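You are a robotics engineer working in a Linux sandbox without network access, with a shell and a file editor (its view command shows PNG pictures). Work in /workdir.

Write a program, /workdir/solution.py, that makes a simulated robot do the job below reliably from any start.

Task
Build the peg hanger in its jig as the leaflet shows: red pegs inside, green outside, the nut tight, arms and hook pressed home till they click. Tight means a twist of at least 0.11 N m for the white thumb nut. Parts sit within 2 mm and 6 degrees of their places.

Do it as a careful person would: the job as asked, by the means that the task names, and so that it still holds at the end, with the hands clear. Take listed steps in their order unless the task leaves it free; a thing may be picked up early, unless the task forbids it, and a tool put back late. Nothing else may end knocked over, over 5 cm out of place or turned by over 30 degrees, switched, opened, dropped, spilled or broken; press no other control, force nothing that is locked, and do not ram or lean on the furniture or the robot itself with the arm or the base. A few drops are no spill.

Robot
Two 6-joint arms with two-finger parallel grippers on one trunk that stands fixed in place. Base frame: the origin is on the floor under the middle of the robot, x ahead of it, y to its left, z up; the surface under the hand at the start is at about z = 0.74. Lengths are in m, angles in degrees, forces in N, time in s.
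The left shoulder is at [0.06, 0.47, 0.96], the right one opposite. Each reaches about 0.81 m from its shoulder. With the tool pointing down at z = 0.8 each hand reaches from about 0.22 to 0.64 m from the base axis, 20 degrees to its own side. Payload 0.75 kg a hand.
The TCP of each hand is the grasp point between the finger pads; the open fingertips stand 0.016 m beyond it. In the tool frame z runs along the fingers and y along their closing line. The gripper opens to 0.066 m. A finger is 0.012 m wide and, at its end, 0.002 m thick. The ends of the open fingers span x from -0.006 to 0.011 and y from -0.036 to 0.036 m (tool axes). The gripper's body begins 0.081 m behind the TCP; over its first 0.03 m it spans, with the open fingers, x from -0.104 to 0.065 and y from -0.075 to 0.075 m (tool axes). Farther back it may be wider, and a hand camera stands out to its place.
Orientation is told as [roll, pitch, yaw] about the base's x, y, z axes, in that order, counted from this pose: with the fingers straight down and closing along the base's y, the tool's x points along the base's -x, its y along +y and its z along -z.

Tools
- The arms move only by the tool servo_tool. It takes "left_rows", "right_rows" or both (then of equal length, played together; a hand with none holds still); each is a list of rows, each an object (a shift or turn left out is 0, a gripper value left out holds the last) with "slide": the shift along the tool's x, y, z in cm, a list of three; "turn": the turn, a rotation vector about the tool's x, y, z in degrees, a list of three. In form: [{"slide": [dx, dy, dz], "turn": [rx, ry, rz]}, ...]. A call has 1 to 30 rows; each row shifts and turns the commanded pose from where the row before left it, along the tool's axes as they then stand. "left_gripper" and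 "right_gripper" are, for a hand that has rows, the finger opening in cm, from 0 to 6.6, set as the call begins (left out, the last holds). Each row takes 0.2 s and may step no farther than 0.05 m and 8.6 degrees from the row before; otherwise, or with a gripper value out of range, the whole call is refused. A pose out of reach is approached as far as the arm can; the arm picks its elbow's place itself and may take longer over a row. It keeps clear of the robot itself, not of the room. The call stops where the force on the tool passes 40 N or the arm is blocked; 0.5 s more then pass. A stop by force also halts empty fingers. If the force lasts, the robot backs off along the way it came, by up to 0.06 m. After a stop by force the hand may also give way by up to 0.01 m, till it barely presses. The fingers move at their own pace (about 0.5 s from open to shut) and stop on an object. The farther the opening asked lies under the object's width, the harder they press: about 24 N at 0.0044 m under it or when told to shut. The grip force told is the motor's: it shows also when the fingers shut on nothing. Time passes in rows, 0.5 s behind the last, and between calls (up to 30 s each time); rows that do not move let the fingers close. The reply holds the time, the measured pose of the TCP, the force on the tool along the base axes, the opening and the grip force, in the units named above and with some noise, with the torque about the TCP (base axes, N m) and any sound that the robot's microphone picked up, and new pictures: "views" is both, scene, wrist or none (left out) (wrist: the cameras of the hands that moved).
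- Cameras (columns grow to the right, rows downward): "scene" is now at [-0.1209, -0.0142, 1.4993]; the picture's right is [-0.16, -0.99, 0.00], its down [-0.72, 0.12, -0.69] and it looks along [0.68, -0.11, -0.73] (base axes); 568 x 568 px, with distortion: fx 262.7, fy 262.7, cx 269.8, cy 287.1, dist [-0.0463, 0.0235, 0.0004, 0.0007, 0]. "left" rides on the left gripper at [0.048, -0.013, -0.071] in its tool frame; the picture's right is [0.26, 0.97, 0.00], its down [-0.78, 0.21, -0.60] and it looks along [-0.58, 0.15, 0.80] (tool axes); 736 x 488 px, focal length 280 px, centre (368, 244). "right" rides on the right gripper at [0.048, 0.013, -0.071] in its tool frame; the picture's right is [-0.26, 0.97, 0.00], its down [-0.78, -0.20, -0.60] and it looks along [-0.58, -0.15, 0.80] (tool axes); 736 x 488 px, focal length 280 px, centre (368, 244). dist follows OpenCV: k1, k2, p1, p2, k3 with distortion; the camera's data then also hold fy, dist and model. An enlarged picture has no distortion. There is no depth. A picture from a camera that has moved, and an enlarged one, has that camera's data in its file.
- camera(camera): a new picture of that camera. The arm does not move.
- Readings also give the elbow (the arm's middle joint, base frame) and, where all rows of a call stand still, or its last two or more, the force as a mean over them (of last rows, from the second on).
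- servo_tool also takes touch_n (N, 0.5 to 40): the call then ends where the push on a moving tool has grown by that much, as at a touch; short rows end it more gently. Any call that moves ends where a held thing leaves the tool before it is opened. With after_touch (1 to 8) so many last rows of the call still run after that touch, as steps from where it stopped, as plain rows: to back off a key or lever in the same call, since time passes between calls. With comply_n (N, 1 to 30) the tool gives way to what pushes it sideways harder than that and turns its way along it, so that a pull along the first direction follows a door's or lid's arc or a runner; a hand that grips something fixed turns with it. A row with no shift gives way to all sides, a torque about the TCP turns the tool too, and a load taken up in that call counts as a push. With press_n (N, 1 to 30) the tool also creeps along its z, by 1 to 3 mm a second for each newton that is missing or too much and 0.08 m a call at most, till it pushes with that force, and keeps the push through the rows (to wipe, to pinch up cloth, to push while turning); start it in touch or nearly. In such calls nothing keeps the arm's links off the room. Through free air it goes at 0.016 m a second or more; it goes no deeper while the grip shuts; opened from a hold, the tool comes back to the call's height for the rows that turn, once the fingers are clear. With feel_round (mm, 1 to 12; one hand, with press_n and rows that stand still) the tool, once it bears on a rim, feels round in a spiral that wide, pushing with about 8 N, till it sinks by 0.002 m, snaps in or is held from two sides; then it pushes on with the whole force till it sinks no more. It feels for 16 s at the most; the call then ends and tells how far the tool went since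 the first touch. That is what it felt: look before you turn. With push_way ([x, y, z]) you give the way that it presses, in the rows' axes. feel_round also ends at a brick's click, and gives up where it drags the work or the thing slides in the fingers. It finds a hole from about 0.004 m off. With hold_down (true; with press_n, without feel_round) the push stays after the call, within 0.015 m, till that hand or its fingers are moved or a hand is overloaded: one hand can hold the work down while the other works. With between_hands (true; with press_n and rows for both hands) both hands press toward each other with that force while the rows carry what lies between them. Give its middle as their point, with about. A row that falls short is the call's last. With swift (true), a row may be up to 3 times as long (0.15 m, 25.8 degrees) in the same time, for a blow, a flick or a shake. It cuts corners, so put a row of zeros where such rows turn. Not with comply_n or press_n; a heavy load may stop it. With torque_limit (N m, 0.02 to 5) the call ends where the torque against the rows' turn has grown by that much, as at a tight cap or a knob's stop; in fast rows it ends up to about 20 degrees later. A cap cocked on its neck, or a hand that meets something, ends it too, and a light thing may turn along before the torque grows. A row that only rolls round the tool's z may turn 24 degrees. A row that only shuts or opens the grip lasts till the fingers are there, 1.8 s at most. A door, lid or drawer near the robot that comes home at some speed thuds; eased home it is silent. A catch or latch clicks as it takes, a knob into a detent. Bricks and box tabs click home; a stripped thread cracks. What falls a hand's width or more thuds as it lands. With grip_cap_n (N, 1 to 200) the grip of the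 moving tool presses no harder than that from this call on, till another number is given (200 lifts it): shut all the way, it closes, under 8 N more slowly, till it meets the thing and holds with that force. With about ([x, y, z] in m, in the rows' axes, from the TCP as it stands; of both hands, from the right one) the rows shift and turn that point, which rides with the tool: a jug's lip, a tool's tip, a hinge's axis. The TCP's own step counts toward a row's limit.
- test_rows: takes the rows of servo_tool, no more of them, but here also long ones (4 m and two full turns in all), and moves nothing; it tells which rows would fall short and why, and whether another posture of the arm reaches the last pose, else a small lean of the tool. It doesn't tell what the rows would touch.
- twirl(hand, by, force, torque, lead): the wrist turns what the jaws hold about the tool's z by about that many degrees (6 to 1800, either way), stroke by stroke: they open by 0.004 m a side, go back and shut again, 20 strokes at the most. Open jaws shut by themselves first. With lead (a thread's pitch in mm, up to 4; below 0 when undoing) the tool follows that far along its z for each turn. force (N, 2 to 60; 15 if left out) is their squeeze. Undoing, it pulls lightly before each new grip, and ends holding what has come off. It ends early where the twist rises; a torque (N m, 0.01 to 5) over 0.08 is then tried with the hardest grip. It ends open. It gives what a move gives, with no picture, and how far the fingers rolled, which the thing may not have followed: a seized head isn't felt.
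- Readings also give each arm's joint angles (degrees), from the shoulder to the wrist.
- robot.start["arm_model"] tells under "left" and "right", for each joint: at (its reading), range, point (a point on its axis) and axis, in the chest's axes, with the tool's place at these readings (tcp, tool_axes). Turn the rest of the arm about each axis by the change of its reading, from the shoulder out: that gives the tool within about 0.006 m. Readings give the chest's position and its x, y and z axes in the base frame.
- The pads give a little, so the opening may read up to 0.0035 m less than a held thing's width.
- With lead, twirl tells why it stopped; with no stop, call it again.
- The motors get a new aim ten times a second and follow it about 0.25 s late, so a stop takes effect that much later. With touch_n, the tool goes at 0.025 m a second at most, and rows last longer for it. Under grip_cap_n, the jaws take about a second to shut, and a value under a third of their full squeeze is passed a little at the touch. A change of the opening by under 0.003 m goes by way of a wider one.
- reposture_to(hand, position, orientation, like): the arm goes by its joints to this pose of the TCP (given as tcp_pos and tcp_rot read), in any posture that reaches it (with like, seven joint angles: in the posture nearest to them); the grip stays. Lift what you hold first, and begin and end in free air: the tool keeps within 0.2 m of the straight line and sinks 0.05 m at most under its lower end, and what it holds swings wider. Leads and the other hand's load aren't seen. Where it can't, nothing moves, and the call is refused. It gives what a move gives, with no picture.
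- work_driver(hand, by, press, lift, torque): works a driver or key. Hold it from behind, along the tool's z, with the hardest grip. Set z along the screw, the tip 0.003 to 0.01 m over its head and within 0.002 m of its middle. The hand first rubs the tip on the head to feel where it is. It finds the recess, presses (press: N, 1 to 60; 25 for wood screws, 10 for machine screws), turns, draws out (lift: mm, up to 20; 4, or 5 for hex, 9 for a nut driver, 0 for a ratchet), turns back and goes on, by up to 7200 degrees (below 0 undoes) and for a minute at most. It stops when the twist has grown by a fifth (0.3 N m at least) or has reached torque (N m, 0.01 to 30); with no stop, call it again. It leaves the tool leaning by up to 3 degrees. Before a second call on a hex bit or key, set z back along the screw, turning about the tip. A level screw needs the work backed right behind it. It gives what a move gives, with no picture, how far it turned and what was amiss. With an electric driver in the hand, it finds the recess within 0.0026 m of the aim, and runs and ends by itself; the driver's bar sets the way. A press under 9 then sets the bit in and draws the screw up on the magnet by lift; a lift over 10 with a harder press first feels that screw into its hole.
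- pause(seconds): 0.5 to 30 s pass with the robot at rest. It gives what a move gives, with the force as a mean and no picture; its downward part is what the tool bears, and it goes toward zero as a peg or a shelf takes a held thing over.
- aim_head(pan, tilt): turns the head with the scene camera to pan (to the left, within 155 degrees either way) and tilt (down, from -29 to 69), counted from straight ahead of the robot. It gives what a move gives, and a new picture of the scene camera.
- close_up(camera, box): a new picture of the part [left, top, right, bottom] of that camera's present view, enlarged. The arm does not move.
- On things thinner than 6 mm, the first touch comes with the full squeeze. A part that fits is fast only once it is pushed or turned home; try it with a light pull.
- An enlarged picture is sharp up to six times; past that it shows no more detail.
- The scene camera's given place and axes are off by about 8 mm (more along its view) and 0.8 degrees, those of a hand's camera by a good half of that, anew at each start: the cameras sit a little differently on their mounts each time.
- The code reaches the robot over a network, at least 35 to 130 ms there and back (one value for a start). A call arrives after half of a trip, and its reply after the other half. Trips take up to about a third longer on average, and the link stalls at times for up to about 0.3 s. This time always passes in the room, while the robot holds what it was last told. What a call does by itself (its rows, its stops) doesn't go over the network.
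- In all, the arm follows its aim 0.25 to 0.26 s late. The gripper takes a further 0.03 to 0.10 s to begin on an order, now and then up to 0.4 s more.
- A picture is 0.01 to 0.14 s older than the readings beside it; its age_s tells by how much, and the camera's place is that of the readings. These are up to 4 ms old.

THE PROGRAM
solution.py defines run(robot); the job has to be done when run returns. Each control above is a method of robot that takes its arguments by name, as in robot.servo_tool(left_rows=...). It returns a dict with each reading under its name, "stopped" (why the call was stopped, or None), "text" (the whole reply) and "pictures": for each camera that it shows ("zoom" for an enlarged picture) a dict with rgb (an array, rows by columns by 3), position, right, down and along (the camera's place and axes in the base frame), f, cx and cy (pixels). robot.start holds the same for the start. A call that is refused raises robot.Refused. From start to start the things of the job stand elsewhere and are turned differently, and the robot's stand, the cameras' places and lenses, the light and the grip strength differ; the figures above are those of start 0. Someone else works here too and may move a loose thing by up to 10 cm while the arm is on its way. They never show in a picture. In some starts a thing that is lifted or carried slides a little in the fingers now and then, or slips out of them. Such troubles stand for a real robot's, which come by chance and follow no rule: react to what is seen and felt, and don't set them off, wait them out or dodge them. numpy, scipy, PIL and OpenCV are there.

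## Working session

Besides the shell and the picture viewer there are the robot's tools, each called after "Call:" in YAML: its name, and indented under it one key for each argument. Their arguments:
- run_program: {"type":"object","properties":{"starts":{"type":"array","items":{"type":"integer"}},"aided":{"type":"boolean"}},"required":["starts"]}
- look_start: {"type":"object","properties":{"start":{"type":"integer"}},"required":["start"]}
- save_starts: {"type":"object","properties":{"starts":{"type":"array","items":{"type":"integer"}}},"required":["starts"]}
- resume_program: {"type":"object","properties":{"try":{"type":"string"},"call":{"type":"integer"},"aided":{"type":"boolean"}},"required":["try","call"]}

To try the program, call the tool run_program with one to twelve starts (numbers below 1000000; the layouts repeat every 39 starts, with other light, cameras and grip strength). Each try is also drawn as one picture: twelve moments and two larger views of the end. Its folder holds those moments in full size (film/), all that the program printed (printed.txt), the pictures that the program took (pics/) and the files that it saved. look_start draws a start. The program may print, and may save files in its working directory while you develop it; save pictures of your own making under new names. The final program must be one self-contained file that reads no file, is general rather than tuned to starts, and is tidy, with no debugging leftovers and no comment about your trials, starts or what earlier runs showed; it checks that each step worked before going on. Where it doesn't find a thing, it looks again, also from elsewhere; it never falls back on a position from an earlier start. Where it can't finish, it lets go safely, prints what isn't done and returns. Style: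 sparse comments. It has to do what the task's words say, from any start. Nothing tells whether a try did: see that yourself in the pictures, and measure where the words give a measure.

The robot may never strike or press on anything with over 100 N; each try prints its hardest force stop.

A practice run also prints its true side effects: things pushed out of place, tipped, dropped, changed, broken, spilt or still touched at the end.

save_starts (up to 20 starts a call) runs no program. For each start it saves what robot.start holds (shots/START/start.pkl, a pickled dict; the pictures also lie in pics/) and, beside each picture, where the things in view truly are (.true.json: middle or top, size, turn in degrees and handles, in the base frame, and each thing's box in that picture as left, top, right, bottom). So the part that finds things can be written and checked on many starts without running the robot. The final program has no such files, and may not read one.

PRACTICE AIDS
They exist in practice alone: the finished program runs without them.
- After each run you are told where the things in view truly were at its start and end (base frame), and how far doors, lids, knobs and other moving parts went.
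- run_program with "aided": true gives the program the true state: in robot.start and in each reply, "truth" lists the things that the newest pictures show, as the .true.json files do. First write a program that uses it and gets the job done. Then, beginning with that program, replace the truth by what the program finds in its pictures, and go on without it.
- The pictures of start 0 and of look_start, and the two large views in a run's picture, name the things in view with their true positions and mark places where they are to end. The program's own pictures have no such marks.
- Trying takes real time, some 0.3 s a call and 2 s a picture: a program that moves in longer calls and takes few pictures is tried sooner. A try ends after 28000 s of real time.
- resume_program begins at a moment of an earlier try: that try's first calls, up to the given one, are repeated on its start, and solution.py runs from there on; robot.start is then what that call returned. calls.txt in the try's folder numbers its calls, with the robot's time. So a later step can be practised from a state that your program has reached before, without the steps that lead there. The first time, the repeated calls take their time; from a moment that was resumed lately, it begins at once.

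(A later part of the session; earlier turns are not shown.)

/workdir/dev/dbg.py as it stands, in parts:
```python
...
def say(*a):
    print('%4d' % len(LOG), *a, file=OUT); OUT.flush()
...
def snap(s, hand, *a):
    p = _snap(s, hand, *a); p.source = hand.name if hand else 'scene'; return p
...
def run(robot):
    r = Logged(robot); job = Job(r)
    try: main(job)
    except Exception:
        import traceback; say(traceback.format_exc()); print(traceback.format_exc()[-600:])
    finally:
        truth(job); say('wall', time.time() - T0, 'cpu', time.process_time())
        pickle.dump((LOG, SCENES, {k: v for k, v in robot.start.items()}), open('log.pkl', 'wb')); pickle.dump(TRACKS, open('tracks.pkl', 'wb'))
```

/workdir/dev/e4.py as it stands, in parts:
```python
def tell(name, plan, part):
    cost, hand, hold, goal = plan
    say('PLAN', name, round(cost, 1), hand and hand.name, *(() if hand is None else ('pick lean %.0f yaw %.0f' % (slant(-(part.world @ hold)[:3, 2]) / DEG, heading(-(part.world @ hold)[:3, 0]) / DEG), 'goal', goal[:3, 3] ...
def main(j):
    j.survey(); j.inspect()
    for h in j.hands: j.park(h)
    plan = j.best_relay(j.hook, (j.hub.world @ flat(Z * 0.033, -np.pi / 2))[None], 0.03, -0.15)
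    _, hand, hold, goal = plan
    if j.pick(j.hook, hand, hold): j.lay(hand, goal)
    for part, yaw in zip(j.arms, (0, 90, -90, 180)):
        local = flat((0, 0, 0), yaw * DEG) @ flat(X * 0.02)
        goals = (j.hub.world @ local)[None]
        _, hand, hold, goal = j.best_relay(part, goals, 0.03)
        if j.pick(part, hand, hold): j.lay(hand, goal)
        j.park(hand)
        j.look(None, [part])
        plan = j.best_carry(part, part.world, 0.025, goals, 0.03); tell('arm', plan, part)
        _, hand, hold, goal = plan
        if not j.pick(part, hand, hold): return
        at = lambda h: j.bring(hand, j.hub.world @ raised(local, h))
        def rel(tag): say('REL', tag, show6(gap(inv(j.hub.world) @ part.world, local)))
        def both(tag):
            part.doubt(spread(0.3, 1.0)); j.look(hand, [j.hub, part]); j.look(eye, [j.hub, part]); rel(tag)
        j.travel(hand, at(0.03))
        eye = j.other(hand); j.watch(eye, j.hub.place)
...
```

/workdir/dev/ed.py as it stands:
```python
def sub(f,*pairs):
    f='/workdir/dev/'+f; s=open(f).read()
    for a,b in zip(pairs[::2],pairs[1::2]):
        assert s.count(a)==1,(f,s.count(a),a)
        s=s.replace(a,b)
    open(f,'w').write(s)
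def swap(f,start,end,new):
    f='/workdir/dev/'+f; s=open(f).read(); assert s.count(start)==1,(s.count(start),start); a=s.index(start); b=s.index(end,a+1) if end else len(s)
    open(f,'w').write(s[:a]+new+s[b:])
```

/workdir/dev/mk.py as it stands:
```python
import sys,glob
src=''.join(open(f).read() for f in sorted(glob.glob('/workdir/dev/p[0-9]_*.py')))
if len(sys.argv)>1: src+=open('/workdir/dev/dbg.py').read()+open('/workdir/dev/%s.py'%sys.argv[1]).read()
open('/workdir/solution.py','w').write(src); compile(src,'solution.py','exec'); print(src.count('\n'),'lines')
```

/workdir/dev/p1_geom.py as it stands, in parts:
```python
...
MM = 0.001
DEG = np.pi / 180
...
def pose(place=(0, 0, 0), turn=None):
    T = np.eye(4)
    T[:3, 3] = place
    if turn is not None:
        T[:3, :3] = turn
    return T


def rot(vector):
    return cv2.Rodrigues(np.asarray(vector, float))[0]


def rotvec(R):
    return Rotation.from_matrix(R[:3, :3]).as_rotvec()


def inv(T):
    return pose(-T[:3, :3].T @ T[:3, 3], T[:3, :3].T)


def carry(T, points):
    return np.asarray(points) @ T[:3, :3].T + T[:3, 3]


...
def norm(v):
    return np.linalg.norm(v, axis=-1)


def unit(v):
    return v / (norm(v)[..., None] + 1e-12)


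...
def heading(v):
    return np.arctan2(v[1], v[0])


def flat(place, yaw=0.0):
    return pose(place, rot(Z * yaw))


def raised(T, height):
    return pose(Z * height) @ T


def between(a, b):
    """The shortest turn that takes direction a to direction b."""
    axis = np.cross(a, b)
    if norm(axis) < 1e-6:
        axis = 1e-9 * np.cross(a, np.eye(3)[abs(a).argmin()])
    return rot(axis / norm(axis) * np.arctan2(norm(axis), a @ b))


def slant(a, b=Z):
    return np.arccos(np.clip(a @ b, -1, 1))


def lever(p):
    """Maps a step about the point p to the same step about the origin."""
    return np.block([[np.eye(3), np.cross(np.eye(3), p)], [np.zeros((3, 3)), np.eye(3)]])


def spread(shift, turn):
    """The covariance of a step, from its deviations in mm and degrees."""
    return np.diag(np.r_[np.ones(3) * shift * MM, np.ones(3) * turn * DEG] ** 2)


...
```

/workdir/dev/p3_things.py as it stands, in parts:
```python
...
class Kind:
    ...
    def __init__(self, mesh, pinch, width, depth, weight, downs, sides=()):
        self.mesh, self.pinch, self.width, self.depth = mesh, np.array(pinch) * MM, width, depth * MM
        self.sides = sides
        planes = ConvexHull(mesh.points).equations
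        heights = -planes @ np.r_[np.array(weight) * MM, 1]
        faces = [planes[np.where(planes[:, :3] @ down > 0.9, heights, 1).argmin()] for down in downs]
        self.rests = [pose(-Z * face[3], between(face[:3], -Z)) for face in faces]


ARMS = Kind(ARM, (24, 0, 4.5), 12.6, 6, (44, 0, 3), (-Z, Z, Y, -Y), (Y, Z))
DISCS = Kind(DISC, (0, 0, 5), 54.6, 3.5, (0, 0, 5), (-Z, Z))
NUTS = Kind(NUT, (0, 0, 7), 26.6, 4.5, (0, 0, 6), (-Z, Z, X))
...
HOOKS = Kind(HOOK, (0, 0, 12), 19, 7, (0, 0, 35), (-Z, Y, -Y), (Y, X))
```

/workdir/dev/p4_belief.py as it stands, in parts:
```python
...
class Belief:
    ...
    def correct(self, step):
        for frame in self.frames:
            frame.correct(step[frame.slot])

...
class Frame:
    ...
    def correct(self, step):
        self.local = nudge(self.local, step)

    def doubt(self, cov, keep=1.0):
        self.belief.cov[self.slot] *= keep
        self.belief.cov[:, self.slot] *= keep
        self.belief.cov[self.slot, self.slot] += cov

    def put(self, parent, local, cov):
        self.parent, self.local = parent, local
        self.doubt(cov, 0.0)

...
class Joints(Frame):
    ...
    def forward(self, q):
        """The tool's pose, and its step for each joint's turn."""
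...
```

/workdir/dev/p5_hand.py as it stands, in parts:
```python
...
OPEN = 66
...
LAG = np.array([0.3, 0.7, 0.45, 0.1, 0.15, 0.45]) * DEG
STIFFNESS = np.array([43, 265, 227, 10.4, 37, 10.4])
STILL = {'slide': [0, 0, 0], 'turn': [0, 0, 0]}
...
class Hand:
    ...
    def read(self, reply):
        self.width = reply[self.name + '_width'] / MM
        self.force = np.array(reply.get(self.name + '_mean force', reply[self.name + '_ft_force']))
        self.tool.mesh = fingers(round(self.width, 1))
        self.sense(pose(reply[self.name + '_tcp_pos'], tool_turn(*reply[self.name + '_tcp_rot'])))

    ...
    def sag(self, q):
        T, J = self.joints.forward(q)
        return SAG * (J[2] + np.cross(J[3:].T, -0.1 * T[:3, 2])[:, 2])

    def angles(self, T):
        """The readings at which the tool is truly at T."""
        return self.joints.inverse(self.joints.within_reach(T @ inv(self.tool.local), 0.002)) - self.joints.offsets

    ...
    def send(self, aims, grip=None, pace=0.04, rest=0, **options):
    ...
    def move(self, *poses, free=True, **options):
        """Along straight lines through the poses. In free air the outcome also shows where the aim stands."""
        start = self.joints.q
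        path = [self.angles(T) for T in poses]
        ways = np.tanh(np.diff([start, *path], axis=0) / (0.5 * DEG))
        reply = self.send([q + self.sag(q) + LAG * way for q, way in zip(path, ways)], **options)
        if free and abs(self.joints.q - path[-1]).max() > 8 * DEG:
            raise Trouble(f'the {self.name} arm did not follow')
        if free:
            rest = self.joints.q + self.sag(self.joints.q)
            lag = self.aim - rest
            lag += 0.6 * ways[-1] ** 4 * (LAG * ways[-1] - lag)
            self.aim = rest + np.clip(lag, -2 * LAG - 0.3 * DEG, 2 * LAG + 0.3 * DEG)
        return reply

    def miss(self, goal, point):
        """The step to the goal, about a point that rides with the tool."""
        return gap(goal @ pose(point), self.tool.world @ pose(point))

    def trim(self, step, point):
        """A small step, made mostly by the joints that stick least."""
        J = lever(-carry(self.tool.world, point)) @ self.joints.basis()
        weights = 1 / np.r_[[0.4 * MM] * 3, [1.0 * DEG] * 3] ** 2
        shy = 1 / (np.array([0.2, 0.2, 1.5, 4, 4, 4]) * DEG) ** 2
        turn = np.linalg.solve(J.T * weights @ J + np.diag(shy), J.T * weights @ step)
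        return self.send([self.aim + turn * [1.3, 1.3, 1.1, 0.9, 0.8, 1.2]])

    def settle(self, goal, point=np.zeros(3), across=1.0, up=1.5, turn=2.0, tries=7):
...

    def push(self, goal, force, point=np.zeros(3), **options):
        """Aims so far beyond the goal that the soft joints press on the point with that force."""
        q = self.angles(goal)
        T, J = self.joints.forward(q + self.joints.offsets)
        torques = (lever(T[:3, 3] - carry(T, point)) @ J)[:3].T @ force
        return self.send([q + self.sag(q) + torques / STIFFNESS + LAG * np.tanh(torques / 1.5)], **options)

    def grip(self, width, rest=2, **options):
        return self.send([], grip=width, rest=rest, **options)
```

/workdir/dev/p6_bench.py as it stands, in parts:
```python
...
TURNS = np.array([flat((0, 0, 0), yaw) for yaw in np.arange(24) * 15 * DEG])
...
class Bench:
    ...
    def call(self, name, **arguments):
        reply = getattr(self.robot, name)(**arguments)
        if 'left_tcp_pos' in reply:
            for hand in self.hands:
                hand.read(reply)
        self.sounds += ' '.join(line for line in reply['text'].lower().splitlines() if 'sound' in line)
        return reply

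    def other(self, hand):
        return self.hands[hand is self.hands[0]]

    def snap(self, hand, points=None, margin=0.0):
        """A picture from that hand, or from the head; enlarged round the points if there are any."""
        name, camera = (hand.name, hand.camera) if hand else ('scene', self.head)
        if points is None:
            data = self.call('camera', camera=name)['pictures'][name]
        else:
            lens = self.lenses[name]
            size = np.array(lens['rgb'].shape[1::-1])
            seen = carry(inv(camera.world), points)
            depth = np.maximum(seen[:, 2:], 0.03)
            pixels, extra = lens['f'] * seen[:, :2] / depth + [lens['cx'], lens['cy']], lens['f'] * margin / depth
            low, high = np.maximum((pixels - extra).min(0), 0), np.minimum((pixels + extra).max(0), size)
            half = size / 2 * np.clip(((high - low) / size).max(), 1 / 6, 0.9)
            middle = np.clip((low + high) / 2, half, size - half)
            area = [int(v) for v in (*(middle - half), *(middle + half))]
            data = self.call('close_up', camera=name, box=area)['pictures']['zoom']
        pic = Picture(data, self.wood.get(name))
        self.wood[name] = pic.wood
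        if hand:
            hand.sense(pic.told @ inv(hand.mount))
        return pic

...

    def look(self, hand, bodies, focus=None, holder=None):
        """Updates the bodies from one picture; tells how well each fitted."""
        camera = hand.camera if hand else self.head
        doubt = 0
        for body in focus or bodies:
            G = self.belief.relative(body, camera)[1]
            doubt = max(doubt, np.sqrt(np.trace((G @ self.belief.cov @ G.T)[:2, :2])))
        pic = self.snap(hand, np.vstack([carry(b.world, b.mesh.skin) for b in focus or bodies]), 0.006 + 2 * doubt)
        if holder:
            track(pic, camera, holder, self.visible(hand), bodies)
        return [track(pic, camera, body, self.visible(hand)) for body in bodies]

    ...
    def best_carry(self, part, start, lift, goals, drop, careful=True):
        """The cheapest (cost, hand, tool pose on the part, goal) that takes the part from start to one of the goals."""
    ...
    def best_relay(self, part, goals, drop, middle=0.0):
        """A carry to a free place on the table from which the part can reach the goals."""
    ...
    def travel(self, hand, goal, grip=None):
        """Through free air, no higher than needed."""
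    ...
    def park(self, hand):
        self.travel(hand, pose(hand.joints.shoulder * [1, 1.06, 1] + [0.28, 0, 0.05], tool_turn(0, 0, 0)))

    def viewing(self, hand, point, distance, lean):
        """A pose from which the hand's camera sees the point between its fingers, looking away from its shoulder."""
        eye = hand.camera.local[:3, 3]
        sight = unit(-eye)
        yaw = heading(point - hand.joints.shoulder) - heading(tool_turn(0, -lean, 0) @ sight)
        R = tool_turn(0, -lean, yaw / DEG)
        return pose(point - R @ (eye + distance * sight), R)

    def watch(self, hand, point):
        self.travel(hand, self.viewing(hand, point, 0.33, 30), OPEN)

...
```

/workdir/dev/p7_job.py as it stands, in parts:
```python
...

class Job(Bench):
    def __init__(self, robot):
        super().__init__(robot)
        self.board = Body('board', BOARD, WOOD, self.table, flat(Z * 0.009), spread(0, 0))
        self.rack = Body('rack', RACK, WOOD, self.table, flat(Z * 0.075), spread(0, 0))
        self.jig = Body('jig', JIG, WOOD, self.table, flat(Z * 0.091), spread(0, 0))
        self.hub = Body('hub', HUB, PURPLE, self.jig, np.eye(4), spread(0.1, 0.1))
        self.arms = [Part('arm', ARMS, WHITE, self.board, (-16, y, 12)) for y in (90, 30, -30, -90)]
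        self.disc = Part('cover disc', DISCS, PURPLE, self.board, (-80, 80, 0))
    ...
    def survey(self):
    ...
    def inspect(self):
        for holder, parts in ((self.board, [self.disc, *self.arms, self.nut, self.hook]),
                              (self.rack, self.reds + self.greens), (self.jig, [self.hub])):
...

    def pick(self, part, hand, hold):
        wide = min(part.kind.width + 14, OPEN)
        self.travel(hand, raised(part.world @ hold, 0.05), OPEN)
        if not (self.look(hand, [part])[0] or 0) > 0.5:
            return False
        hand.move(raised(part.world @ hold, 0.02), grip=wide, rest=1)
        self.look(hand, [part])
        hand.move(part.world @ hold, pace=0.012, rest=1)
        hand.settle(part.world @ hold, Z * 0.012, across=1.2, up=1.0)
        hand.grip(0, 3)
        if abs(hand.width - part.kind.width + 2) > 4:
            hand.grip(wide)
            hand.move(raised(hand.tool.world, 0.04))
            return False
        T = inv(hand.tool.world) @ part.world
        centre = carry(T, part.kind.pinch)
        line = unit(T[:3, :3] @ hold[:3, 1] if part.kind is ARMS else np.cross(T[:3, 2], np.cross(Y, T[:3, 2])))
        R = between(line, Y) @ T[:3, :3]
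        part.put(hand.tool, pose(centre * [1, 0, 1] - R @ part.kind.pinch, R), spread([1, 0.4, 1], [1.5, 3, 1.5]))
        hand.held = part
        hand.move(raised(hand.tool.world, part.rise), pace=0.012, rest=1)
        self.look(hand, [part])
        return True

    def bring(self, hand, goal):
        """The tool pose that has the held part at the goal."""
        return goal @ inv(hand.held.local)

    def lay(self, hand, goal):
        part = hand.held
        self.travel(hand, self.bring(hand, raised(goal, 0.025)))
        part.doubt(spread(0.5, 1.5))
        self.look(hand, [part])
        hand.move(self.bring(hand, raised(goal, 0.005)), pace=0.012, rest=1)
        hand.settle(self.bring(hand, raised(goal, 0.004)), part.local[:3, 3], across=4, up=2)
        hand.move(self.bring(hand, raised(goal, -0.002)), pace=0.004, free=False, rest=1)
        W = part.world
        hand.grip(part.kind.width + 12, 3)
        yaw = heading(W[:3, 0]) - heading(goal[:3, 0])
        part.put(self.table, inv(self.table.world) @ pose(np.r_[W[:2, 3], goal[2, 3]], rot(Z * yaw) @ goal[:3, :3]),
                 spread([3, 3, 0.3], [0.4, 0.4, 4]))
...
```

View /workdir/tmp/a.png

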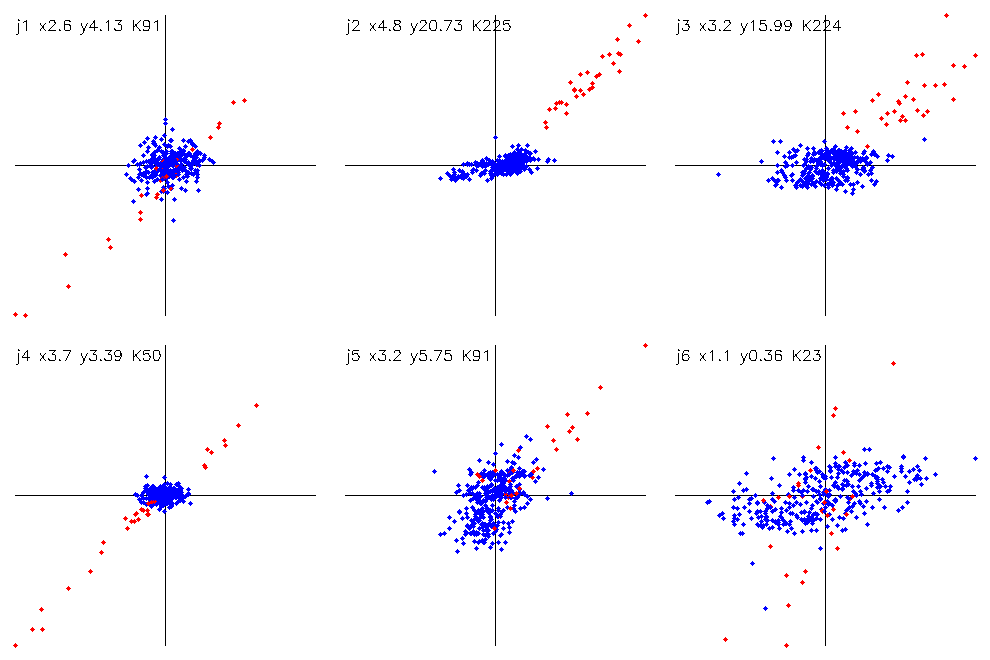

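```bash
cd /workdir/dev; sed -n '1,3p;165,167p' ../runs/007_start7/calls.txt | cut -c1-150; python3 - <<'E'
from ed import *
sub('p5_hand.py',"STIFFNESS = np.array([43, 265, 227, 10.4, 37, 10.4])","STIFFNESS = np.array([90, 235, 225, 50, 95, 50])",
"""        reply = self.send([q + self.sag(q) + LAG * way for q, way in zip(path, ways)], **options)
""","""        reply = self.send([q + self.sag(q) + LAG * way for q, way in zip([start, *path], [ways[0], *ways])], **options)
""",
"""    def push(self, goal, force, point=np.zeros(3), **options):
        \"\"\"Aims so far beyond the goal that the soft joints press on the point with that force.\"\"\"
        q = self.angles(goal)
        T, J = self.joints.forward(q + self.joints.offsets)
        torques = (lever(T[:3, 3] - carry(T, point)) @ J)[:3].T @ force
        return self.send([q + self.sag(q) + torques / STIFFNESS + LAG * np.tanh(torques / 1.5)], **options)
""","""    def push(self, goal, force, point=Z * 0.012):
        \"\"\"Aims so far beyond the goal that the soft joints press down on the point with that force.\"\"\"
        q = self.angles(goal)
        T, J = self.joints.forward(q + self.joints.offsets)
        torques = -force * (lever(T[:3, 3] - carry(T, point)) @ J)[2]
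        return self.send([q + self.sag(q) + torques / STIFFNESS + LAG * np.tanh(torques / 1.5)], pace=0.004, rest=2)

    def ease(self):
        self.send([self.joints.q + self.sag(self.joints.q)], rest=1)
""")
sub('p6_bench.py',"""        self.sounds += ' '.join(line for line in reply['text'].lower().splitlines() if 'sound' in line)
""","""        self.sounds += str(reply.get('heard') or '')
""",
"""    def look(self, hand, bodies, focus=None, holder=None):""","""    def look(self, hand, bodies, points=None, holder=None):""",
"""        for body in focus or bodies:
""","""        for body in bodies:
""",
"""        pic = self.snap(hand, np.vstack([carry(b.world, b.mesh.skin) for b in focus or bodies]), 0.006 + 2 * doubt)
""","""        if points is None:
            points = np.vstack([carry(b.world, b.mesh.skin) for b in bodies])
        pic = self.snap(hand, points, 0.006 + 2 * doubt)
""",
"""    def viewing(self""","""    def make_way(self, hand, point):
        partner = self.other(hand)
        if norm((partner.tool.place - point)[:2]) < 0.27:
            self.park(partner)

    def viewing(self""")
swap('p7_job.py',"    def pick(self",None,'''    def pick(self, part, hand, hold):
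        wide = min(part.kind.width + 14, OPEN)
        self.make_way(hand, part.place)
        self.travel(hand, raised(part.world @ hold, 0.05), OPEN)
        if not (self.look(hand, [part])[0] or 0) > 0.5:
            return False
        hand.move(raised(part.world @ hold, 0.02), grip=wide, rest=1)
        self.look(hand, [part])
        hand.move(part.world @ hold, pace=0.008, rest=1)
        hand.settle(part.world @ hold, Z * 0.012, across=1.5, up=1.2)
        hand.grip(0, 3)
        part.parent.doubt(SHOVE * (part.parent is not self.table))
        if abs(hand.width - part.kind.width + 2) > 4:
            hand.grip(wide)
            hand.move(raised(hand.tool.world, 0.04))
            return False
        T = inv(hand.tool.world) @ part.world
        centre = carry(T, part.kind.pinch)
        line = unit(T[:3, :3] @ hold[:3, 1] if part.kind is ARMS else np.cross(T[:3, 2], np.cross(Y, T[:3, 2])))
        R = between(line, Y) @ T[:3, :3]
        part.put(hand.tool, pose(centre * [1, 0, 1] - R @ part.kind.pinch, R), spread([1, 0.4, 1], [1.5, 3, 1.5]))
        hand.held = part
        hand.move(raised(hand.tool.world, part.rise), pace=0.012, rest=1)
        self.look(hand, [part])
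        return True

    def bring(self, hand, goal):
        """The tool pose that has the held part at the goal."""
        return goal @ inv(hand.held.local)

    def lay(self, hand, goal):
        part = hand.held
        self.make_way(hand, goal[:3, 3])
        self.travel(hand, self.bring(hand, raised(goal, 0.025)))
        part.doubt(spread(0.5, 1.5))
        self.look(hand, [part])
        hand.move(self.bring(hand, raised(goal, 0.005)), pace=0.012, rest=1)
        hand.settle(self.bring(hand, raised(goal, 0.004)), part.local[:3, 3], across=4, up=2)
        hand.move(self.bring(hand, raised(goal, -0.002)), pace=0.004, free=False, rest=1)
        W = part.world
        yaw = heading(W[:3, 0]) - heading(goal[:3, 0])
        self.release(hand, self.table, inv(self.table.world) @ pose(np.r_[W[:2, 3], goal[2, 3]], rot(Z * yaw) @ goal[:3, :3]),
                     spread([3, 3, 0.3], [0.4, 0.4, 4]))

    def release(self, hand, parent, local, cov):
        part, hand.held = hand.held, None
        hand.ease()
        hand.grip(part.kind.width + 10, 3)
        part.put(parent, local, cov)
        hand.move(raised(hand.tool.world, 0.09 if part.kind is HOOKS else 0.05), pace=0.015)

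    def over(self, hand, seat, height):
        return self.bring(hand, seat.base.world @ raised(seat.local, height))

    def height(self, part, seat):
        """How far the part's leading end is above its final place."""
        return carry(inv(seat.base.world @ seat.local) @ part.world, part.kind.tip)[2] - part.kind.tip[2]

    def observe(self, hand, seat):
        part = hand.held
        part.doubt(spread(0.3, 0.8))
        mouth = carry(seat.base.world @ seat.local, part.kind.tip + Z * seat.entry)
        points = np.vstack([carry(part.world, part.mesh.skin), mouth + 0.03 * np.vstack([np.eye(3), -np.eye(3)])])
        return [self.look(eye, [seat.base, part], points)[1] for eye in (hand, self.other(hand))]

    def enter(self, hand, seat):
        """Brings the held part's leading end into its seat."""
        part = hand.held
        place = carry(seat.base.world, seat.local[:3, 3])
        self.make_way(hand, place)
        self.travel(hand, self.over(hand, seat, seat.entry + 0.018))
        self.watch(self.other(hand), place)
        self.observe(hand, seat)
        for attempt in range(8):
            hand.move(self.over(hand, seat, seat.entry + 0.005), pace=0.005, free=not attempt, rest=1)
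            self.observe(hand, seat)
            tip = carry(part.local, part.kind.tip)
            hand.settle(self.over(hand, seat, seat.entry + 0.004), tip, across=1.0, up=1.8)
            below = self.over(hand, seat, seat.entry - 0.005)
            hand.move(below, pace=0.002, free=False, rest=1)
            for _ in range(4):
                if self.height(part, seat) < seat.entry - 0.0025:
                    return True
                hand.trim(np.r_[1.5 * hand.miss(below, tip)[:2], -0.001, 0, 0, 0], tip)
        return False

    def click(self, hand, seat):
        for force in (3, 8, 14, 20):
            hand.push(self.over(hand, seat, 0), force)
            if 'snap' in self.sounds:
                return True
        return False
''')
sub('p7_job.py',"class Job(Bench):",'''SHOVE = spread([1.2, 1.2, 0], [0, 0, 0.4])


class Seat:
    """Where a part belongs on its base, and how far above that its leading end meets the rim."""

    def __init__(self, base, place, yaw, entry):
        self.base, self.local, self.entry = base, flat(np.array(place) * MM, yaw * DEG), entry * MM


class Job(Bench):''')
sub('p3_things.py',"        self.sides = sides\n","        self.sides, self.tip = sides, Z * mesh.points[:, 2].min()\n")
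open('dbg.py','a').write('''
def tell(name, plan, part):
    cost, hand, hold, goal = plan
    say('PLAN', name, round(cost, 1), hand and hand.name, *(() if hand is None else ('pick lean %.0f yaw %.0f' % (slant(-(part.world @ hold)[:3, 2]) / DEG, heading(-(part.world @ hold)[:3, 0]) / DEG), 'goal', goal[:3, 3] / MM, 'yaw %.0f' % (heading(goal[:3, 0]) / DEG), 'lean %.0f' % (slant(-(goal @ hold)[:3, 2]) / DEG))))
def dump(j, name):
    F = j.belief.frames; ix = lambda f: None if f is None else F.index(f)
    pickle.dump(dict(start=j.robot.start, frames=[(ix(f.parent), f.local, {k: v for k, v in vars(f).items() if isinstance(v, (int, float, bool, str))}) for f in F], cov=j.belief.cov, things=[ix(t) for t in j.things], wood=j.wood,
                     hands=[(h.aim, ix(h.held), h.joints.q, h.joints.offsets) for h in j.hands]), open(name + '.ckpt', 'wb'))
    say('CKPT', name)
def restore(r):
    s = pickle.load(open(CKPT, 'rb')); now = r.start; r.start = s['start']; j = Job(r); F = j.belief.frames; at = lambda i: None if i is None else F[i]
    for f, (p, local, extra) in zip(F, s['frames']): f.parent, f.local = at(p), local; vars(f).update(extra)
    j.belief.cov, j.things, j.wood = s['cov'], [F[i] for i in s['things']], s['wood']
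    for h, (aim, held, q, offsets) in zip(j.hands, s['hands']):
        h.aim, h.held, h.joints.q, h.joints.offsets = aim, at(held), q, offsets; h.joints.correct(0)
        if 'left_width' in now: h.read(now)
    return j
CKPT = None
_height = Job.height
def height(s, part, seat):
    h = _height(s, part, seat); T = inv(seat.base.world @ seat.local) @ part.world
    say('REL', part.name, 'tip', (carry(T, part.kind.tip) - part.kind.tip) / MM, 'turn', rotvec(T) / DEG); return h
Job.height = height
''')
sub('dbg.py',"job = Job(r)","job = restore(r) if CKPT else Job(r)")
E
cat > e5.py <<'E'
def fetch(j, part, goals, drop):
    plan = j.best_relay(part, goals, drop); tell(part.name + ' relay', plan, part)
    _, hand, hold, goal = plan
    assert j.pick(part, hand, hold); j.lay(hand, goal); j.park(hand); j.look(None, [part])
def take(j, part, goals, drop):
    plan = j.best_carry(part, part.world, part.rise, goals, drop); tell(part.name, plan, part)
    _, hand, hold, goal = plan
    assert j.pick(part, hand, hold)
    return hand, goal
def main(j):
    j.survey(); j.inspect()
    for h in j.hands: j.park(h)
    plan = j.best_relay(j.hook, (j.hub.world @ flat(Z * 0.033, -np.pi / 2))[None], 0.03, -0.15); tell('hook', plan, j.hook)
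    _, hand, hold, goal = plan
    if j.pick(j.hook, hand, hold): j.lay(hand, goal)
    for part, yaw in zip(j.arms, (0, 90, -90, 180)):
        seat = Seat(j.hub, rot(Z * yaw * DEG) @ X * 20, yaw, 12); goals = (j.hub.world @ seat.local)[None]
        fetch(j, part, goals, 0.03); hand, _ = take(j, part, goals, 0.03)
        j.sounds = ''; say('ENTER', j.enter(hand, seat)); say('CLICK', j.click(hand, seat)); j.height(part, seat)
        j.release(hand, j.hub, seat.local, spread(0.4, 0.6)); j.jig.doubt(SHOVE)
        j.look(j.other(hand), [j.hub, part]); j.height(part, seat); j.park(hand)
    part = j.disc; seat = Seat(j.hub, (0, 0, 9), 0, 39); goals = j.hub.world @ seat.local @ TURNS
    fetch(j, part, goals, 0.05); dump(j, 'disc'); hand, goal = take(j, part, goals, 0.05); seat.local = inv(j.hub.world) @ goal
    say('ENTER', j.enter(hand, seat))
    for h in (0.024, 0.012, -0.002): hand.move(j.over(hand, seat, h), pace=0.004, free=False, rest=1); j.height(part, seat)
    j.release(hand, j.hub, seat.local, spread(0.6, 0.6)); j.jig.doubt(SHOVE); j.look(j.other(hand), [j.hub, part]); j.height(part, seat); j.park(hand)
    part = j.nut; seat = Seat(j.hub, (0, 0, 20), 0, 28); goals = j.hub.world @ seat.local @ TURNS
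    fetch(j, part, goals, 0.04); dump(j, 'nut'); hand, goal = take(j, part, goals, 0.04); seat.local = inv(j.hub.world) @ goal
    say('ENTER', j.enter(hand, seat))
    for h in (0.02, 0.012): hand.move(j.over(hand, seat, h), pace=0.003, free=False, rest=1); j.height(part, seat); j.observe(hand, seat); j.height(part, seat)
    dump(j, 'nuton')
E
python3 mk.py e5
```

```text
1 0.9 s servo_tool
2 5.0 s servo_tool
3 6.2 s servo_tool
165 233.8 s close_up
166 236.3 s servo_tool
167 238.3 s servo_tool
1333 lines
```

Call:
run_program:
  starts: [0,12]

```text
start 0: the program ran to its end; ended at 400 s after 255 calls; force stops 0; side effects: none; picture: runs/008_start0/film.png
truly, at the start (base frame, m): white hanger arm middle [0.619, 0.249, 0.759], turned -1.0 degrees; red hanging peg middle [0.511, -0.37, 0.792], turned -91.0 degrees; green hanging peg middle [0.591, -0.371, 0.792], turned -91.0 degrees; white hanger arm middle [0.618, 0.189, 0.759], turned -1.0 degrees; red hanging peg middle [0.511, -0.42, 0.792], turned -91.0 degrees; green hanging peg middle [0.591, -0.421, 0.792], turned -91.0 degrees; white hanger arm middle [0.617, 0.129, 0.759], turned -1.0 degrees; red hanging peg middle [0.51, -0.47, 0.792], turned -91.0 degrees; green hanging peg middle [0.59, -0.471, 0.792], turned -91.0 degrees; white hanger arm middle [0.616, 0.069, 0.759], turned -1.0 degrees; red hanging peg middle [0.51, -0.52, 0.792], turned -91.0 degrees; green hanging peg middle [0.59, -0.521, 0.792], turned -91.0 degrees; purple cover disc middle [0.501, 0.241, 0.754], turned 89.0 degrees; white thumb nut middle [0.499, 0.161, 0.755], turned 89.0 degrees; purple swivel hook middle [0.498, 0.081, 0.795], turned -91.0 degrees; orange t-shirt middle [0.611, 0.479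, 0.775], its own corners (two of the hem, then the upper outer ends) [[0.583, 0.445, 0.746], [0.594, 0.503, 0.745], [0.579, 0.565, 0.745], [0.648, 0.431, 0.745]], the middle of its top edge [0.627, 0.535, 0.766], 20% lying open
truly, at the end (base frame, m): white hanger arm middle [0.63, -0.149, 0.83], turned 1.0 degrees; red hanging peg middle [0.511, -0.37, 0.792], turned -91.0 degrees; green hanging peg middle [0.591, -0.371, 0.792], turned -91.0 degrees; white hanger arm middle [0.555, -0.075, 0.83], turned 90.0 degrees; red hanging peg middle [0.511, -0.42, 0.792], turned -91.0 degrees; green hanging peg middle [0.591, -0.421, 0.792], turned -91.0 degrees; white hanger arm middle [0.555, -0.224, 0.83], turned -90.0 degrees; red hanging peg middle [0.51, -0.47, 0.792], turned -91.0 degrees; green hanging peg middle [0.59, -0.471, 0.792], turned -91.0 degrees; white hanger arm middle [0.481, -0.15, 0.83], turned -179.0 degrees; red hanging peg middle [0.51, -0.52, 0.792], turned -91.0 degrees; green hanging peg middle [0.59, -0.521, 0.792], turned -91.0 degrees; purple cover disc middle [0.499, 0.242, 0.754], turned 89.0 degrees; white thumb nut middle [0.498, 0.162, 0.755], turned 89.0 degrees; purple swivel hook middle [0.333, -0.09, 0.786], turned -30.0 degrees; arm board middle [0.578, 0.16, 0.75], turned -91.0 degrees
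Traceback (most recent call last):
  File "solution.py", line 1274, in run
    try: main(job)
         ~~~~^^^^^
  File "solution.py", line 1325, in main
    fetch(j, part, goals, 0.05); dump(j, 'disc'); hand, goal = take(j, part, goals, 0.05); seat.local = inv(j.hub.world) @ goal
    ~~~~~^^^^^^^^^^^^^^^^^^^^^^
  File "solution.py", line 1306, in fetch
    assert j.pick(part, hand, hold); j.lay(hand, goal); j.park(hand); j.look(None, [part])
           ~~~~~~^^^^^^^^^^^^^^^^^^
AssertionError

start 12: the program ran to its end; ended at 411 s after 266 calls; force stops 0; side effects: none; picture: runs/008_start12/film.png
truly, at the start (base frame, m): white hanger arm middle [0.613, 0.245, 0.759], turned 0.0 degrees; red hanging peg middle [0.508, -0.383, 0.792], turned -90.0 degrees; green hanging peg middle [0.588, -0.384, 0.792], turned -90.0 degrees; white hanger arm middle [0.613, 0.185, 0.759], turned 0.0 degrees; red hanging peg middle [0.508, -0.433, 0.792], turned -90.0 degrees; green hanging peg middle [0.588, -0.434, 0.792], turned -90.0 degrees; white hanger arm middle [0.613, 0.125, 0.759], turned 0.0 degrees; red hanging peg middle [0.507, -0.483, 0.792], turned -90.0 degrees; green hanging peg middle [0.587, -0.484, 0.792], turned -90.0 degrees; white hanger arm middle [0.613, 0.065, 0.759], turned 0.0 degrees; red hanging peg middle [0.507, -0.533, 0.792], turned -90.0 degrees; green hanging peg middle [0.587, -0.534, 0.792], turned -90.0 degrees; purple cover disc middle [0.495, 0.235, 0.754], turned 90.0 degrees; white thumb nut middle [0.495, 0.155, 0.755], turned 90.0 degrees; purple swivel hook middle [0.495, 0.075, 0.795], turned -90.0 degrees; arm board middle [0.575, 0.155, 0.75], turned -90.0 degrees
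truly, at the end (base frame, m): white hanger arm middle [0.629, -0.15, 0.83], turned 0.0 degrees; red hanging peg middle [0.508, -0.383, 0.792], turned -90.0 degrees; green hanging peg middle [0.588, -0.384, 0.792], turned -90.0 degrees; white hanger arm middle [0.555, -0.076, 0.83], turned 90.0 degrees; red hanging peg middle [0.508, -0.433, 0.792], turned -90.0 degrees; green hanging peg middle [0.588, -0.434, 0.792], turned -90.0 degrees; white hanger arm middle [0.555, -0.225, 0.83], turned -90.0 degrees; red hanging peg middle [0.507, -0.483, 0.792], turned -90.0 degrees; green hanging peg middle [0.587, -0.484, 0.792], turned -90.0 degrees; white hanger arm middle [0.48, -0.15, 0.83], turned 180.0 degrees; red hanging peg middle [0.507, -0.533, 0.792], turned -90.0 degrees; green hanging peg middle [0.587, -0.534, 0.792], turned -90.0 degrees; purple cover disc middle [0.493, 0.234, 0.754], turned 90.0 degrees; white thumb nut middle [0.493, 0.155, 0.755], turned 90.0 degrees; purple swivel hook middle [0.328, -0.087, 0.786], turned -60.0 degrees; arm board middle [0.573, 0.155, 0.75], turned -90.0 degrees
Traceback (most recent call last):
  File "solution.py", line 1274, in run
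    try: main(job)
         ~~~~^^^^^
  File "solution.py", line 1325, in main
    fetch(j, part, goals, 0.05); dump(j, 'disc'); hand, goal = take(j, part, goals, 0.05); seat.local = inv(j.hub.world) @ goal
    ~~~~~^^^^^^^^^^^^^^^^^^^^^^
  File "solution.py", line 1306, in fetch
    assert j.pick(part, hand, hold); j.lay(hand, goal); j.park(hand); j.look(None, [part])
           ~~~~~~^^^^^^^^^^^^^^^^^^
AssertionError
```

```bash
cd /workdir; for s in 0 12; do echo == $s; grep -E 'REL|ENTER|CLICK|!!' runs/008_start$s/trace.txt | sed 's/  */ /g' | cut -c1-110;  grep -v ' est ' runs/008_start$s/trace.txt | grep -A14 'disc relay' | sed 's/  */ /g' | cut -c1-150; done; cd dev; python3 view.py 008/0 2 0.7 248 250
```

```text
== 0
 95 REL arm tip [-1.2 -0.6 7.2] turn [ 0.4 0.3 -0.1]
 95 ENTER True
 96 !! servo_tool ['heard: snap'] None
 96 CLICK True
 96 REL arm tip [-0.6 -0.1 0.7] turn [0.3 0.3 0.1]
 100 REL arm tip [-0. -0.4 -0. ] turn [-0.9 -0.2 0.5]
 139 REL arm tip [ 2.1 -2.9 11.6] turn [-0.6 -0.7 -0.1]
 140 REL arm tip [0. 0.9 9.1] turn [ 0.2 -0.2 0.2]
 140 ENTER True
 141 !! servo_tool ['heard: snap'] None
 141 CLICK True
 141 REL arm tip [ 0.6 -0.4 0.1] turn [ 0.2 -0.3 0. ]
 145 REL arm tip [ 0.3 -0.3 0.1] turn [-1.8 -0.2 0. ]
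 193 REL arm tip [0.3 0. 9.1] turn [-0.2 0. 0.1]
 193 ENTER True
 194 !! servo_tool ['heard: snap'] None
 194 CLICK True
 194 REL arm tip [0.3 0.6 0.2] turn [0.1 0.2 0.1]
 198 REL arm tip [-0.2 0.5 -0.1] turn [ 1.6 -0.1 -0.4]
 239 REL arm tip [-0.4 -0.9 10. ] turn [-0.4 -0.1 -0.2]
 240 REL arm tip [ 0. -0.2 7.2] turn [-0.3 -0.2 -0.2]
 240 ENTER True
 241 !! servo_tool ['heard: snap'] None
 241 CLICK True
 241 REL arm tip [ 0.1 0.1 -0.3] turn [-0.1 -0.5 -0. ]
 245 REL arm tip [0.2 0.3 0.1] turn [ 1.6 -0.2 -0.1]
 247 PLAN cover disc relay 0.5 left pick lean 0 yaw 14 goal [360. 0. 740.1] yaw 180 lean 1
 248 left move at [497.2 246.8 815. ] err [-1.1 3.3 -1.6] mm [-0.2 0.3 0.5] deg w 65.9 F [-5.2 3. 0.7] 
 249 see left cover disc 0.64 [1. 2.4 0.7] mm [ 0.8 -0.6 0.3] deg
 250 left move at [499.1 243.8 788.1] err [-0.9 -1.7 1.3] mm [-0.1 -0.1 -0.4] deg w 65.9 F [-2.3 0.3 1.7] 
 251 see left cover disc 0.7 [-0.2 -0.6 -1.2] mm [-0. 0.2 0.3] deg
 252 left move at [499.5 244.6 767. ] err [-0.2 -0.4 -0.1] mm [-0.3 0. 0. ] deg w 65.9 F [0.4 0.4 2.4] 
 252 left settle True at [499.5 244.6 767. ] err [-0.2 -0.4 -0.1] mm [-0.3 0. 0. ] deg w 65.9 F [0.4 0.4 2.4] 
 253 left grip at [498.7 244.8 766.9] w 56.9 F [-2.5 1.6 3.2] 
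 254 left grip at [499. 244.6 766.8] w 65.9 F [ 1.8 -0.9 0.1] 
 255 left move at [495.8 246.3 804.3] err [-3.2 1.7 -2.5] mm [ 0.4 0.8 -0.1] deg w 65.9 F [-0.5 0.9 -3.4] 
 255 Traceback (most recent call last):
 File "solution.py", line 1274, in run
 try: main(job)
 ~~~~^^^^^
 File "solution.py", line 1325, in main
== 12
 90 REL arm tip [ 1.8 -0.1 11.4] turn [ 0.4 -0.5 -0.3]
 91 REL arm tip [ 0.3 -0.7 8.7] turn [ 0.2 -0.2 -0.3]
 91 ENTER True
 92 !! servo_tool ['heard: snap'] None
 92 CLICK True
 92 REL arm tip [-0. -0.3 0.8] turn [ 0. -0. -0.1]
 96 REL arm tip [-0. -0.3 -0. ] turn [-1. -0.1 0.3]
 137 REL arm tip [ 0.2 -1.3 10.8] turn [-0. -0.2 -0.2]
 138 REL arm tip [ 0.2 -0.7 10.7] turn [-0.3 -0.4 -0.2]
 139 REL arm tip [ 0.3 -0.2 10.6] turn [-0.2 -0.4 -0.2]
 140 REL arm tip [0.2 0.6 6.5] turn [-0.2 -0.4 -0.2]
 140 ENTER True
 141 !! servo_tool ['heard: snap'] None
 141 CLICK True
 141 REL arm tip [0.1 0.7 1. ] turn [ 0. 0.1 -0.1]
 145 REL arm tip [ 0.1 -0.3 0.1] turn [-1.7 0.1 -0.2]
 190 REL arm tip [-1.4 0.1 11. ] turn [-0.2 0.4 -0.1]
 191 REL arm tip [ 0.4 -0.8 6.5] turn [-0.2 0.3 -0.1]
 191 ENTER True
 193 !! servo_tool ['heard: snap'] None
 193 CLICK True
 193 REL arm tip [-0.1 -0.6 0.2] turn [-0.3 0.3 -0.2]
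 197 REL arm tip [-0.1 0.4 -0.1] turn [ 1.7 -0.1 -0.3]
 238 REL arm tip [-1.7 -2.4 13.4] turn [-0.9 0.2 0.1]
 239 REL arm tip [-0.7 0.5 10.8] turn [-0.2 0. 0.1]
 240 REL arm tip [ 0.6 0.7 10.9] turn [-0.1 -0.3 0.1]
 241 REL arm tip [ 0.5 -0.1 10. ] turn [-0.3 -0.2 0.1]
 248 REL arm tip [-1.8 -1.3 12.2] turn [-0.4 0.2 -0.2]
 249 REL arm tip [ 1.1 0.1 10.9] turn [-0.1 -0.5 -0.2]
 250 REL arm tip [ 0.6 -0.1 10.8] turn [-0.2 -0.2 -0.1]
 251 REL arm tip [ 0.2 -0.2 6.8] turn [-0.3 -0.1 -0.1]
 251 ENTER True
 253 !! servo_tool ['heard: snap'] None
 253 CLICK True
 253 REL arm tip [ 0.1 -0.6 0.3] turn [-0.2 -0.2 -0. ]
 257 REL arm tip [0.1 0.3 0.1] turn [ 1.7 -0. 0. ]
 258 PLAN cover disc relay 0.5 left pick lean 0 yaw 15 goal [360. 30. 739.6] yaw 0 lean 1
 259 left move at [499.2 235. 815.1] err [-2.6 2. -1.2] mm [0.1 0.4 0.2] deg w 66.0 F [-5.9 3.2 0.5] 
 260 see left cover disc 0.72 [-0.3 1.9 -1.1] mm [0.2 0.3 0.1] deg
 261 left move at [501.7 234. 787.5] err [-1. 1. 0.6] mm [0.2 0.2 0. ] deg w 66.0 F [-4.4 2.1 0.7] 
 262 see left cover disc 0.71 [ 0.1 -0.1 -0.4] mm [0.1 0.1 0. ] deg
 263 left move at [503.7 232.9 768.1] err [ 1. -0. 1.1] mm [ 0. -0.3 0.2] deg w 66.0 F [-0.4 -0.5 0.7] 
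 263 left settle True at [503.7 232.9 768.1] err [ 1.1 -0. 1.1] mm [ 0. -0.3 0.2] deg w 66.0 F [-0.4 -0.5 0.7] 
 264 left grip at [502.6 233. 767.6] w 56.8 F [-2.3 1.4 2.7] 
 265 left grip at [503.1 232.5 767.7] w 66.0 F [ 2. -1.4 -0.3] 
 266 left move at [501.1 233.1 805.7] err [-2. 0.6 -2. ] mm [0.3 0.5 0. ] deg w 66.0 F [-1. -0.2 -2.4] 
 266 Traceback (most recent call last):
 File "solution.py", line 1274, in run
 try: main(job)
 ~~~~^^^^^
 File "solution.py", line 1325, in mainTraceback (most recent call last):
  File "/workdir/dev/view.py", line 17, in <module>
    n=int(a.rstrip('cr')); sc=SC.get(n); p=load_pic(F[n],sc and sc[2])
                                                    ~^^^
KeyError: 248
```

```bash
cd /workdir/dev; python3 view.py 008/0 2 0.8 249 251 247 244
```

```text
Traceback (most recent call last):
  File "/workdir/dev/view.py", line 17, in <module>
    n=int(a.rstrip('cr')); sc=SC.get(n); p=load_pic(F[n],sc and sc[2])
                                                    ~^^^
KeyError: 247
```

View /workdir/tmp/a.png

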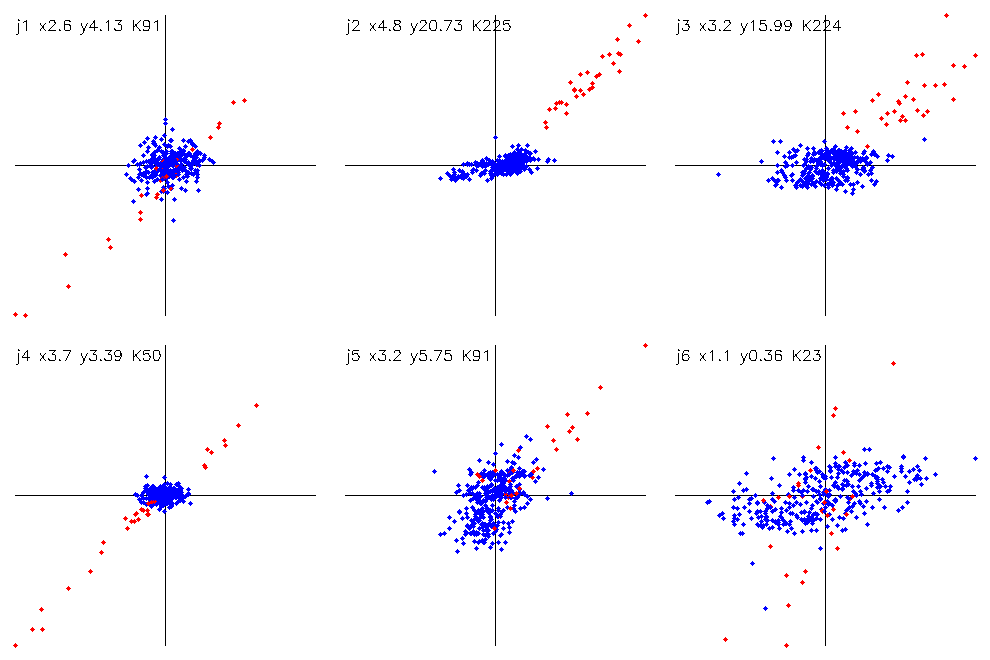

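```bash
cd /workdir/dev; sed -i "s/n=int(a.rstrip('cr')); sc=/n=max(k for k in F if k<=int(a.rstrip('cr'))); sc=/" view.py; python3 view.py 008/0 2 0.8 249 251 247 245
```

```text
(no output)
```

View /workdir/tmp/a.png

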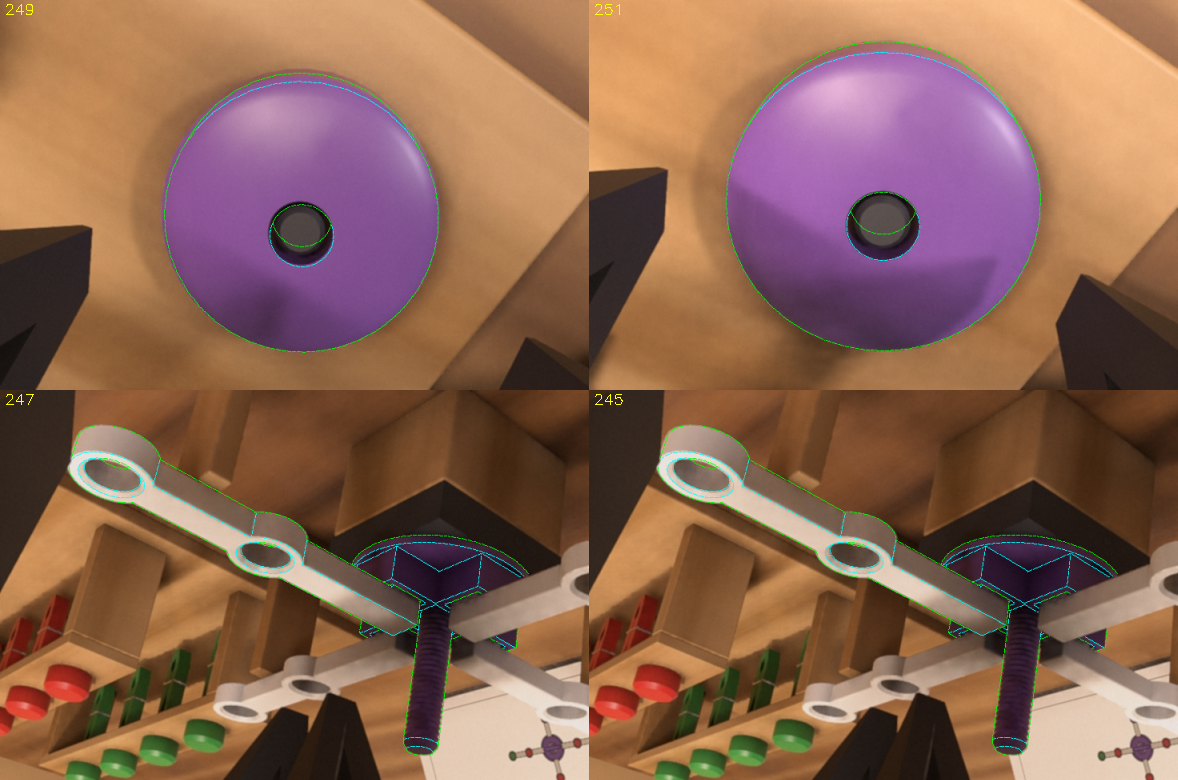

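```bash
cd /workdir/dev; python3 - <<'E'
from ed import *
sub('p3_things.py',"(0, 0, 5), 54.6,","(0, 0, 5), 56,")
sub('p7_job.py',"abs(hand.width - part.kind.width + 2) > 4","abs(hand.width - part.kind.width) > 4.5")
E
python3 mk.py e5
```

```text
1333 lines
```

Call:
run_program:
  starts: [0]

```text
start 0: the program ran to its end; ended at 535 s after 336 calls; force stops 0; side effects: hanger nut is still touched; picture: runs/009_start0/film.png
truly, at the start (base frame, m): white hanger arm middle [0.619, 0.249, 0.759], turned -1.0 degrees; red hanging peg middle [0.511, -0.37, 0.792], turned -91.0 degrees; green hanging peg middle [0.591, -0.371, 0.792], turned -91.0 degrees; white hanger arm middle [0.618, 0.189, 0.759], turned -1.0 degrees; red hanging peg middle [0.511, -0.42, 0.792], turned -91.0 degrees; green hanging peg middle [0.591, -0.421, 0.792], turned -91.0 degrees; white hanger arm middle [0.617, 0.129, 0.759], turned -1.0 degrees; red hanging peg middle [0.51, -0.47, 0.792], turned -91.0 degrees; green hanging peg middle [0.59, -0.471, 0.792], turned -91.0 degrees; white hanger arm middle [0.616, 0.069, 0.759], turned -1.0 degrees; red hanging peg middle [0.51, -0.52, 0.792], turned -91.0 degrees; green hanging peg middle [0.59, -0.521, 0.792], turned -91.0 degrees; purple cover disc middle [0.501, 0.241, 0.754], turned 89.0 degrees; white thumb nut middle [0.499, 0.161, 0.755], turned 89.0 degrees; purple swivel hook middle [0.498, 0.081, 0.795], turned -91.0 degrees; orange t-shirt middle [0.611, 0.479, 0.775], its own corners (two of the hem, then the upper outer ends) [[0.583, 0.445, 0.746], [0.594, 0.503, 0.745], [0.579, 0.565, 0.745], [0.648, 0.431, 0.745]], the middle of its top edge [0.627, 0.535, 0.766], 20% lying open
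truly, at the end (base frame, m): white hanger arm middle [0.63, -0.15, 0.829], turned 0.0 degrees; red hanging peg middle [0.511, -0.37, 0.792], turned -91.0 degrees; green hanging peg middle [0.591, -0.371, 0.792], turned -91.0 degrees; white hanger arm middle [0.556, -0.076, 0.83], turned 90.0 degrees; red hanging peg middle [0.511, -0.42, 0.792], turned -91.0 degrees; green hanging peg middle [0.591, -0.421, 0.792], turned -91.0 degrees; white hanger arm middle [0.556, -0.225, 0.83], turned -90.0 degrees; red hanging peg middle [0.51, -0.47, 0.792], turned -91.0 degrees; green hanging peg middle [0.59, -0.471, 0.792], turned -91.0 degrees; white hanger arm middle [0.481, -0.15, 0.83], turned 180.0 degrees; red hanging peg middle [0.51, -0.52, 0.792], turned -91.0 degrees; purple cover disc middle [0.556, -0.151, 0.846], turned 154.0 degrees; white thumb nut middle [0.556, -0.151, 0.873], turned 163.0 degrees; purple swivel hook middle [0.334, -0.091, 0.786], turned -30.0 degrees; purple hanger hub middle [0.556, -0.15, 0.841], turned -90.0 degrees; hanger jig middle [0.555, -0.15, 0.785], turned -90.0 degrees
```

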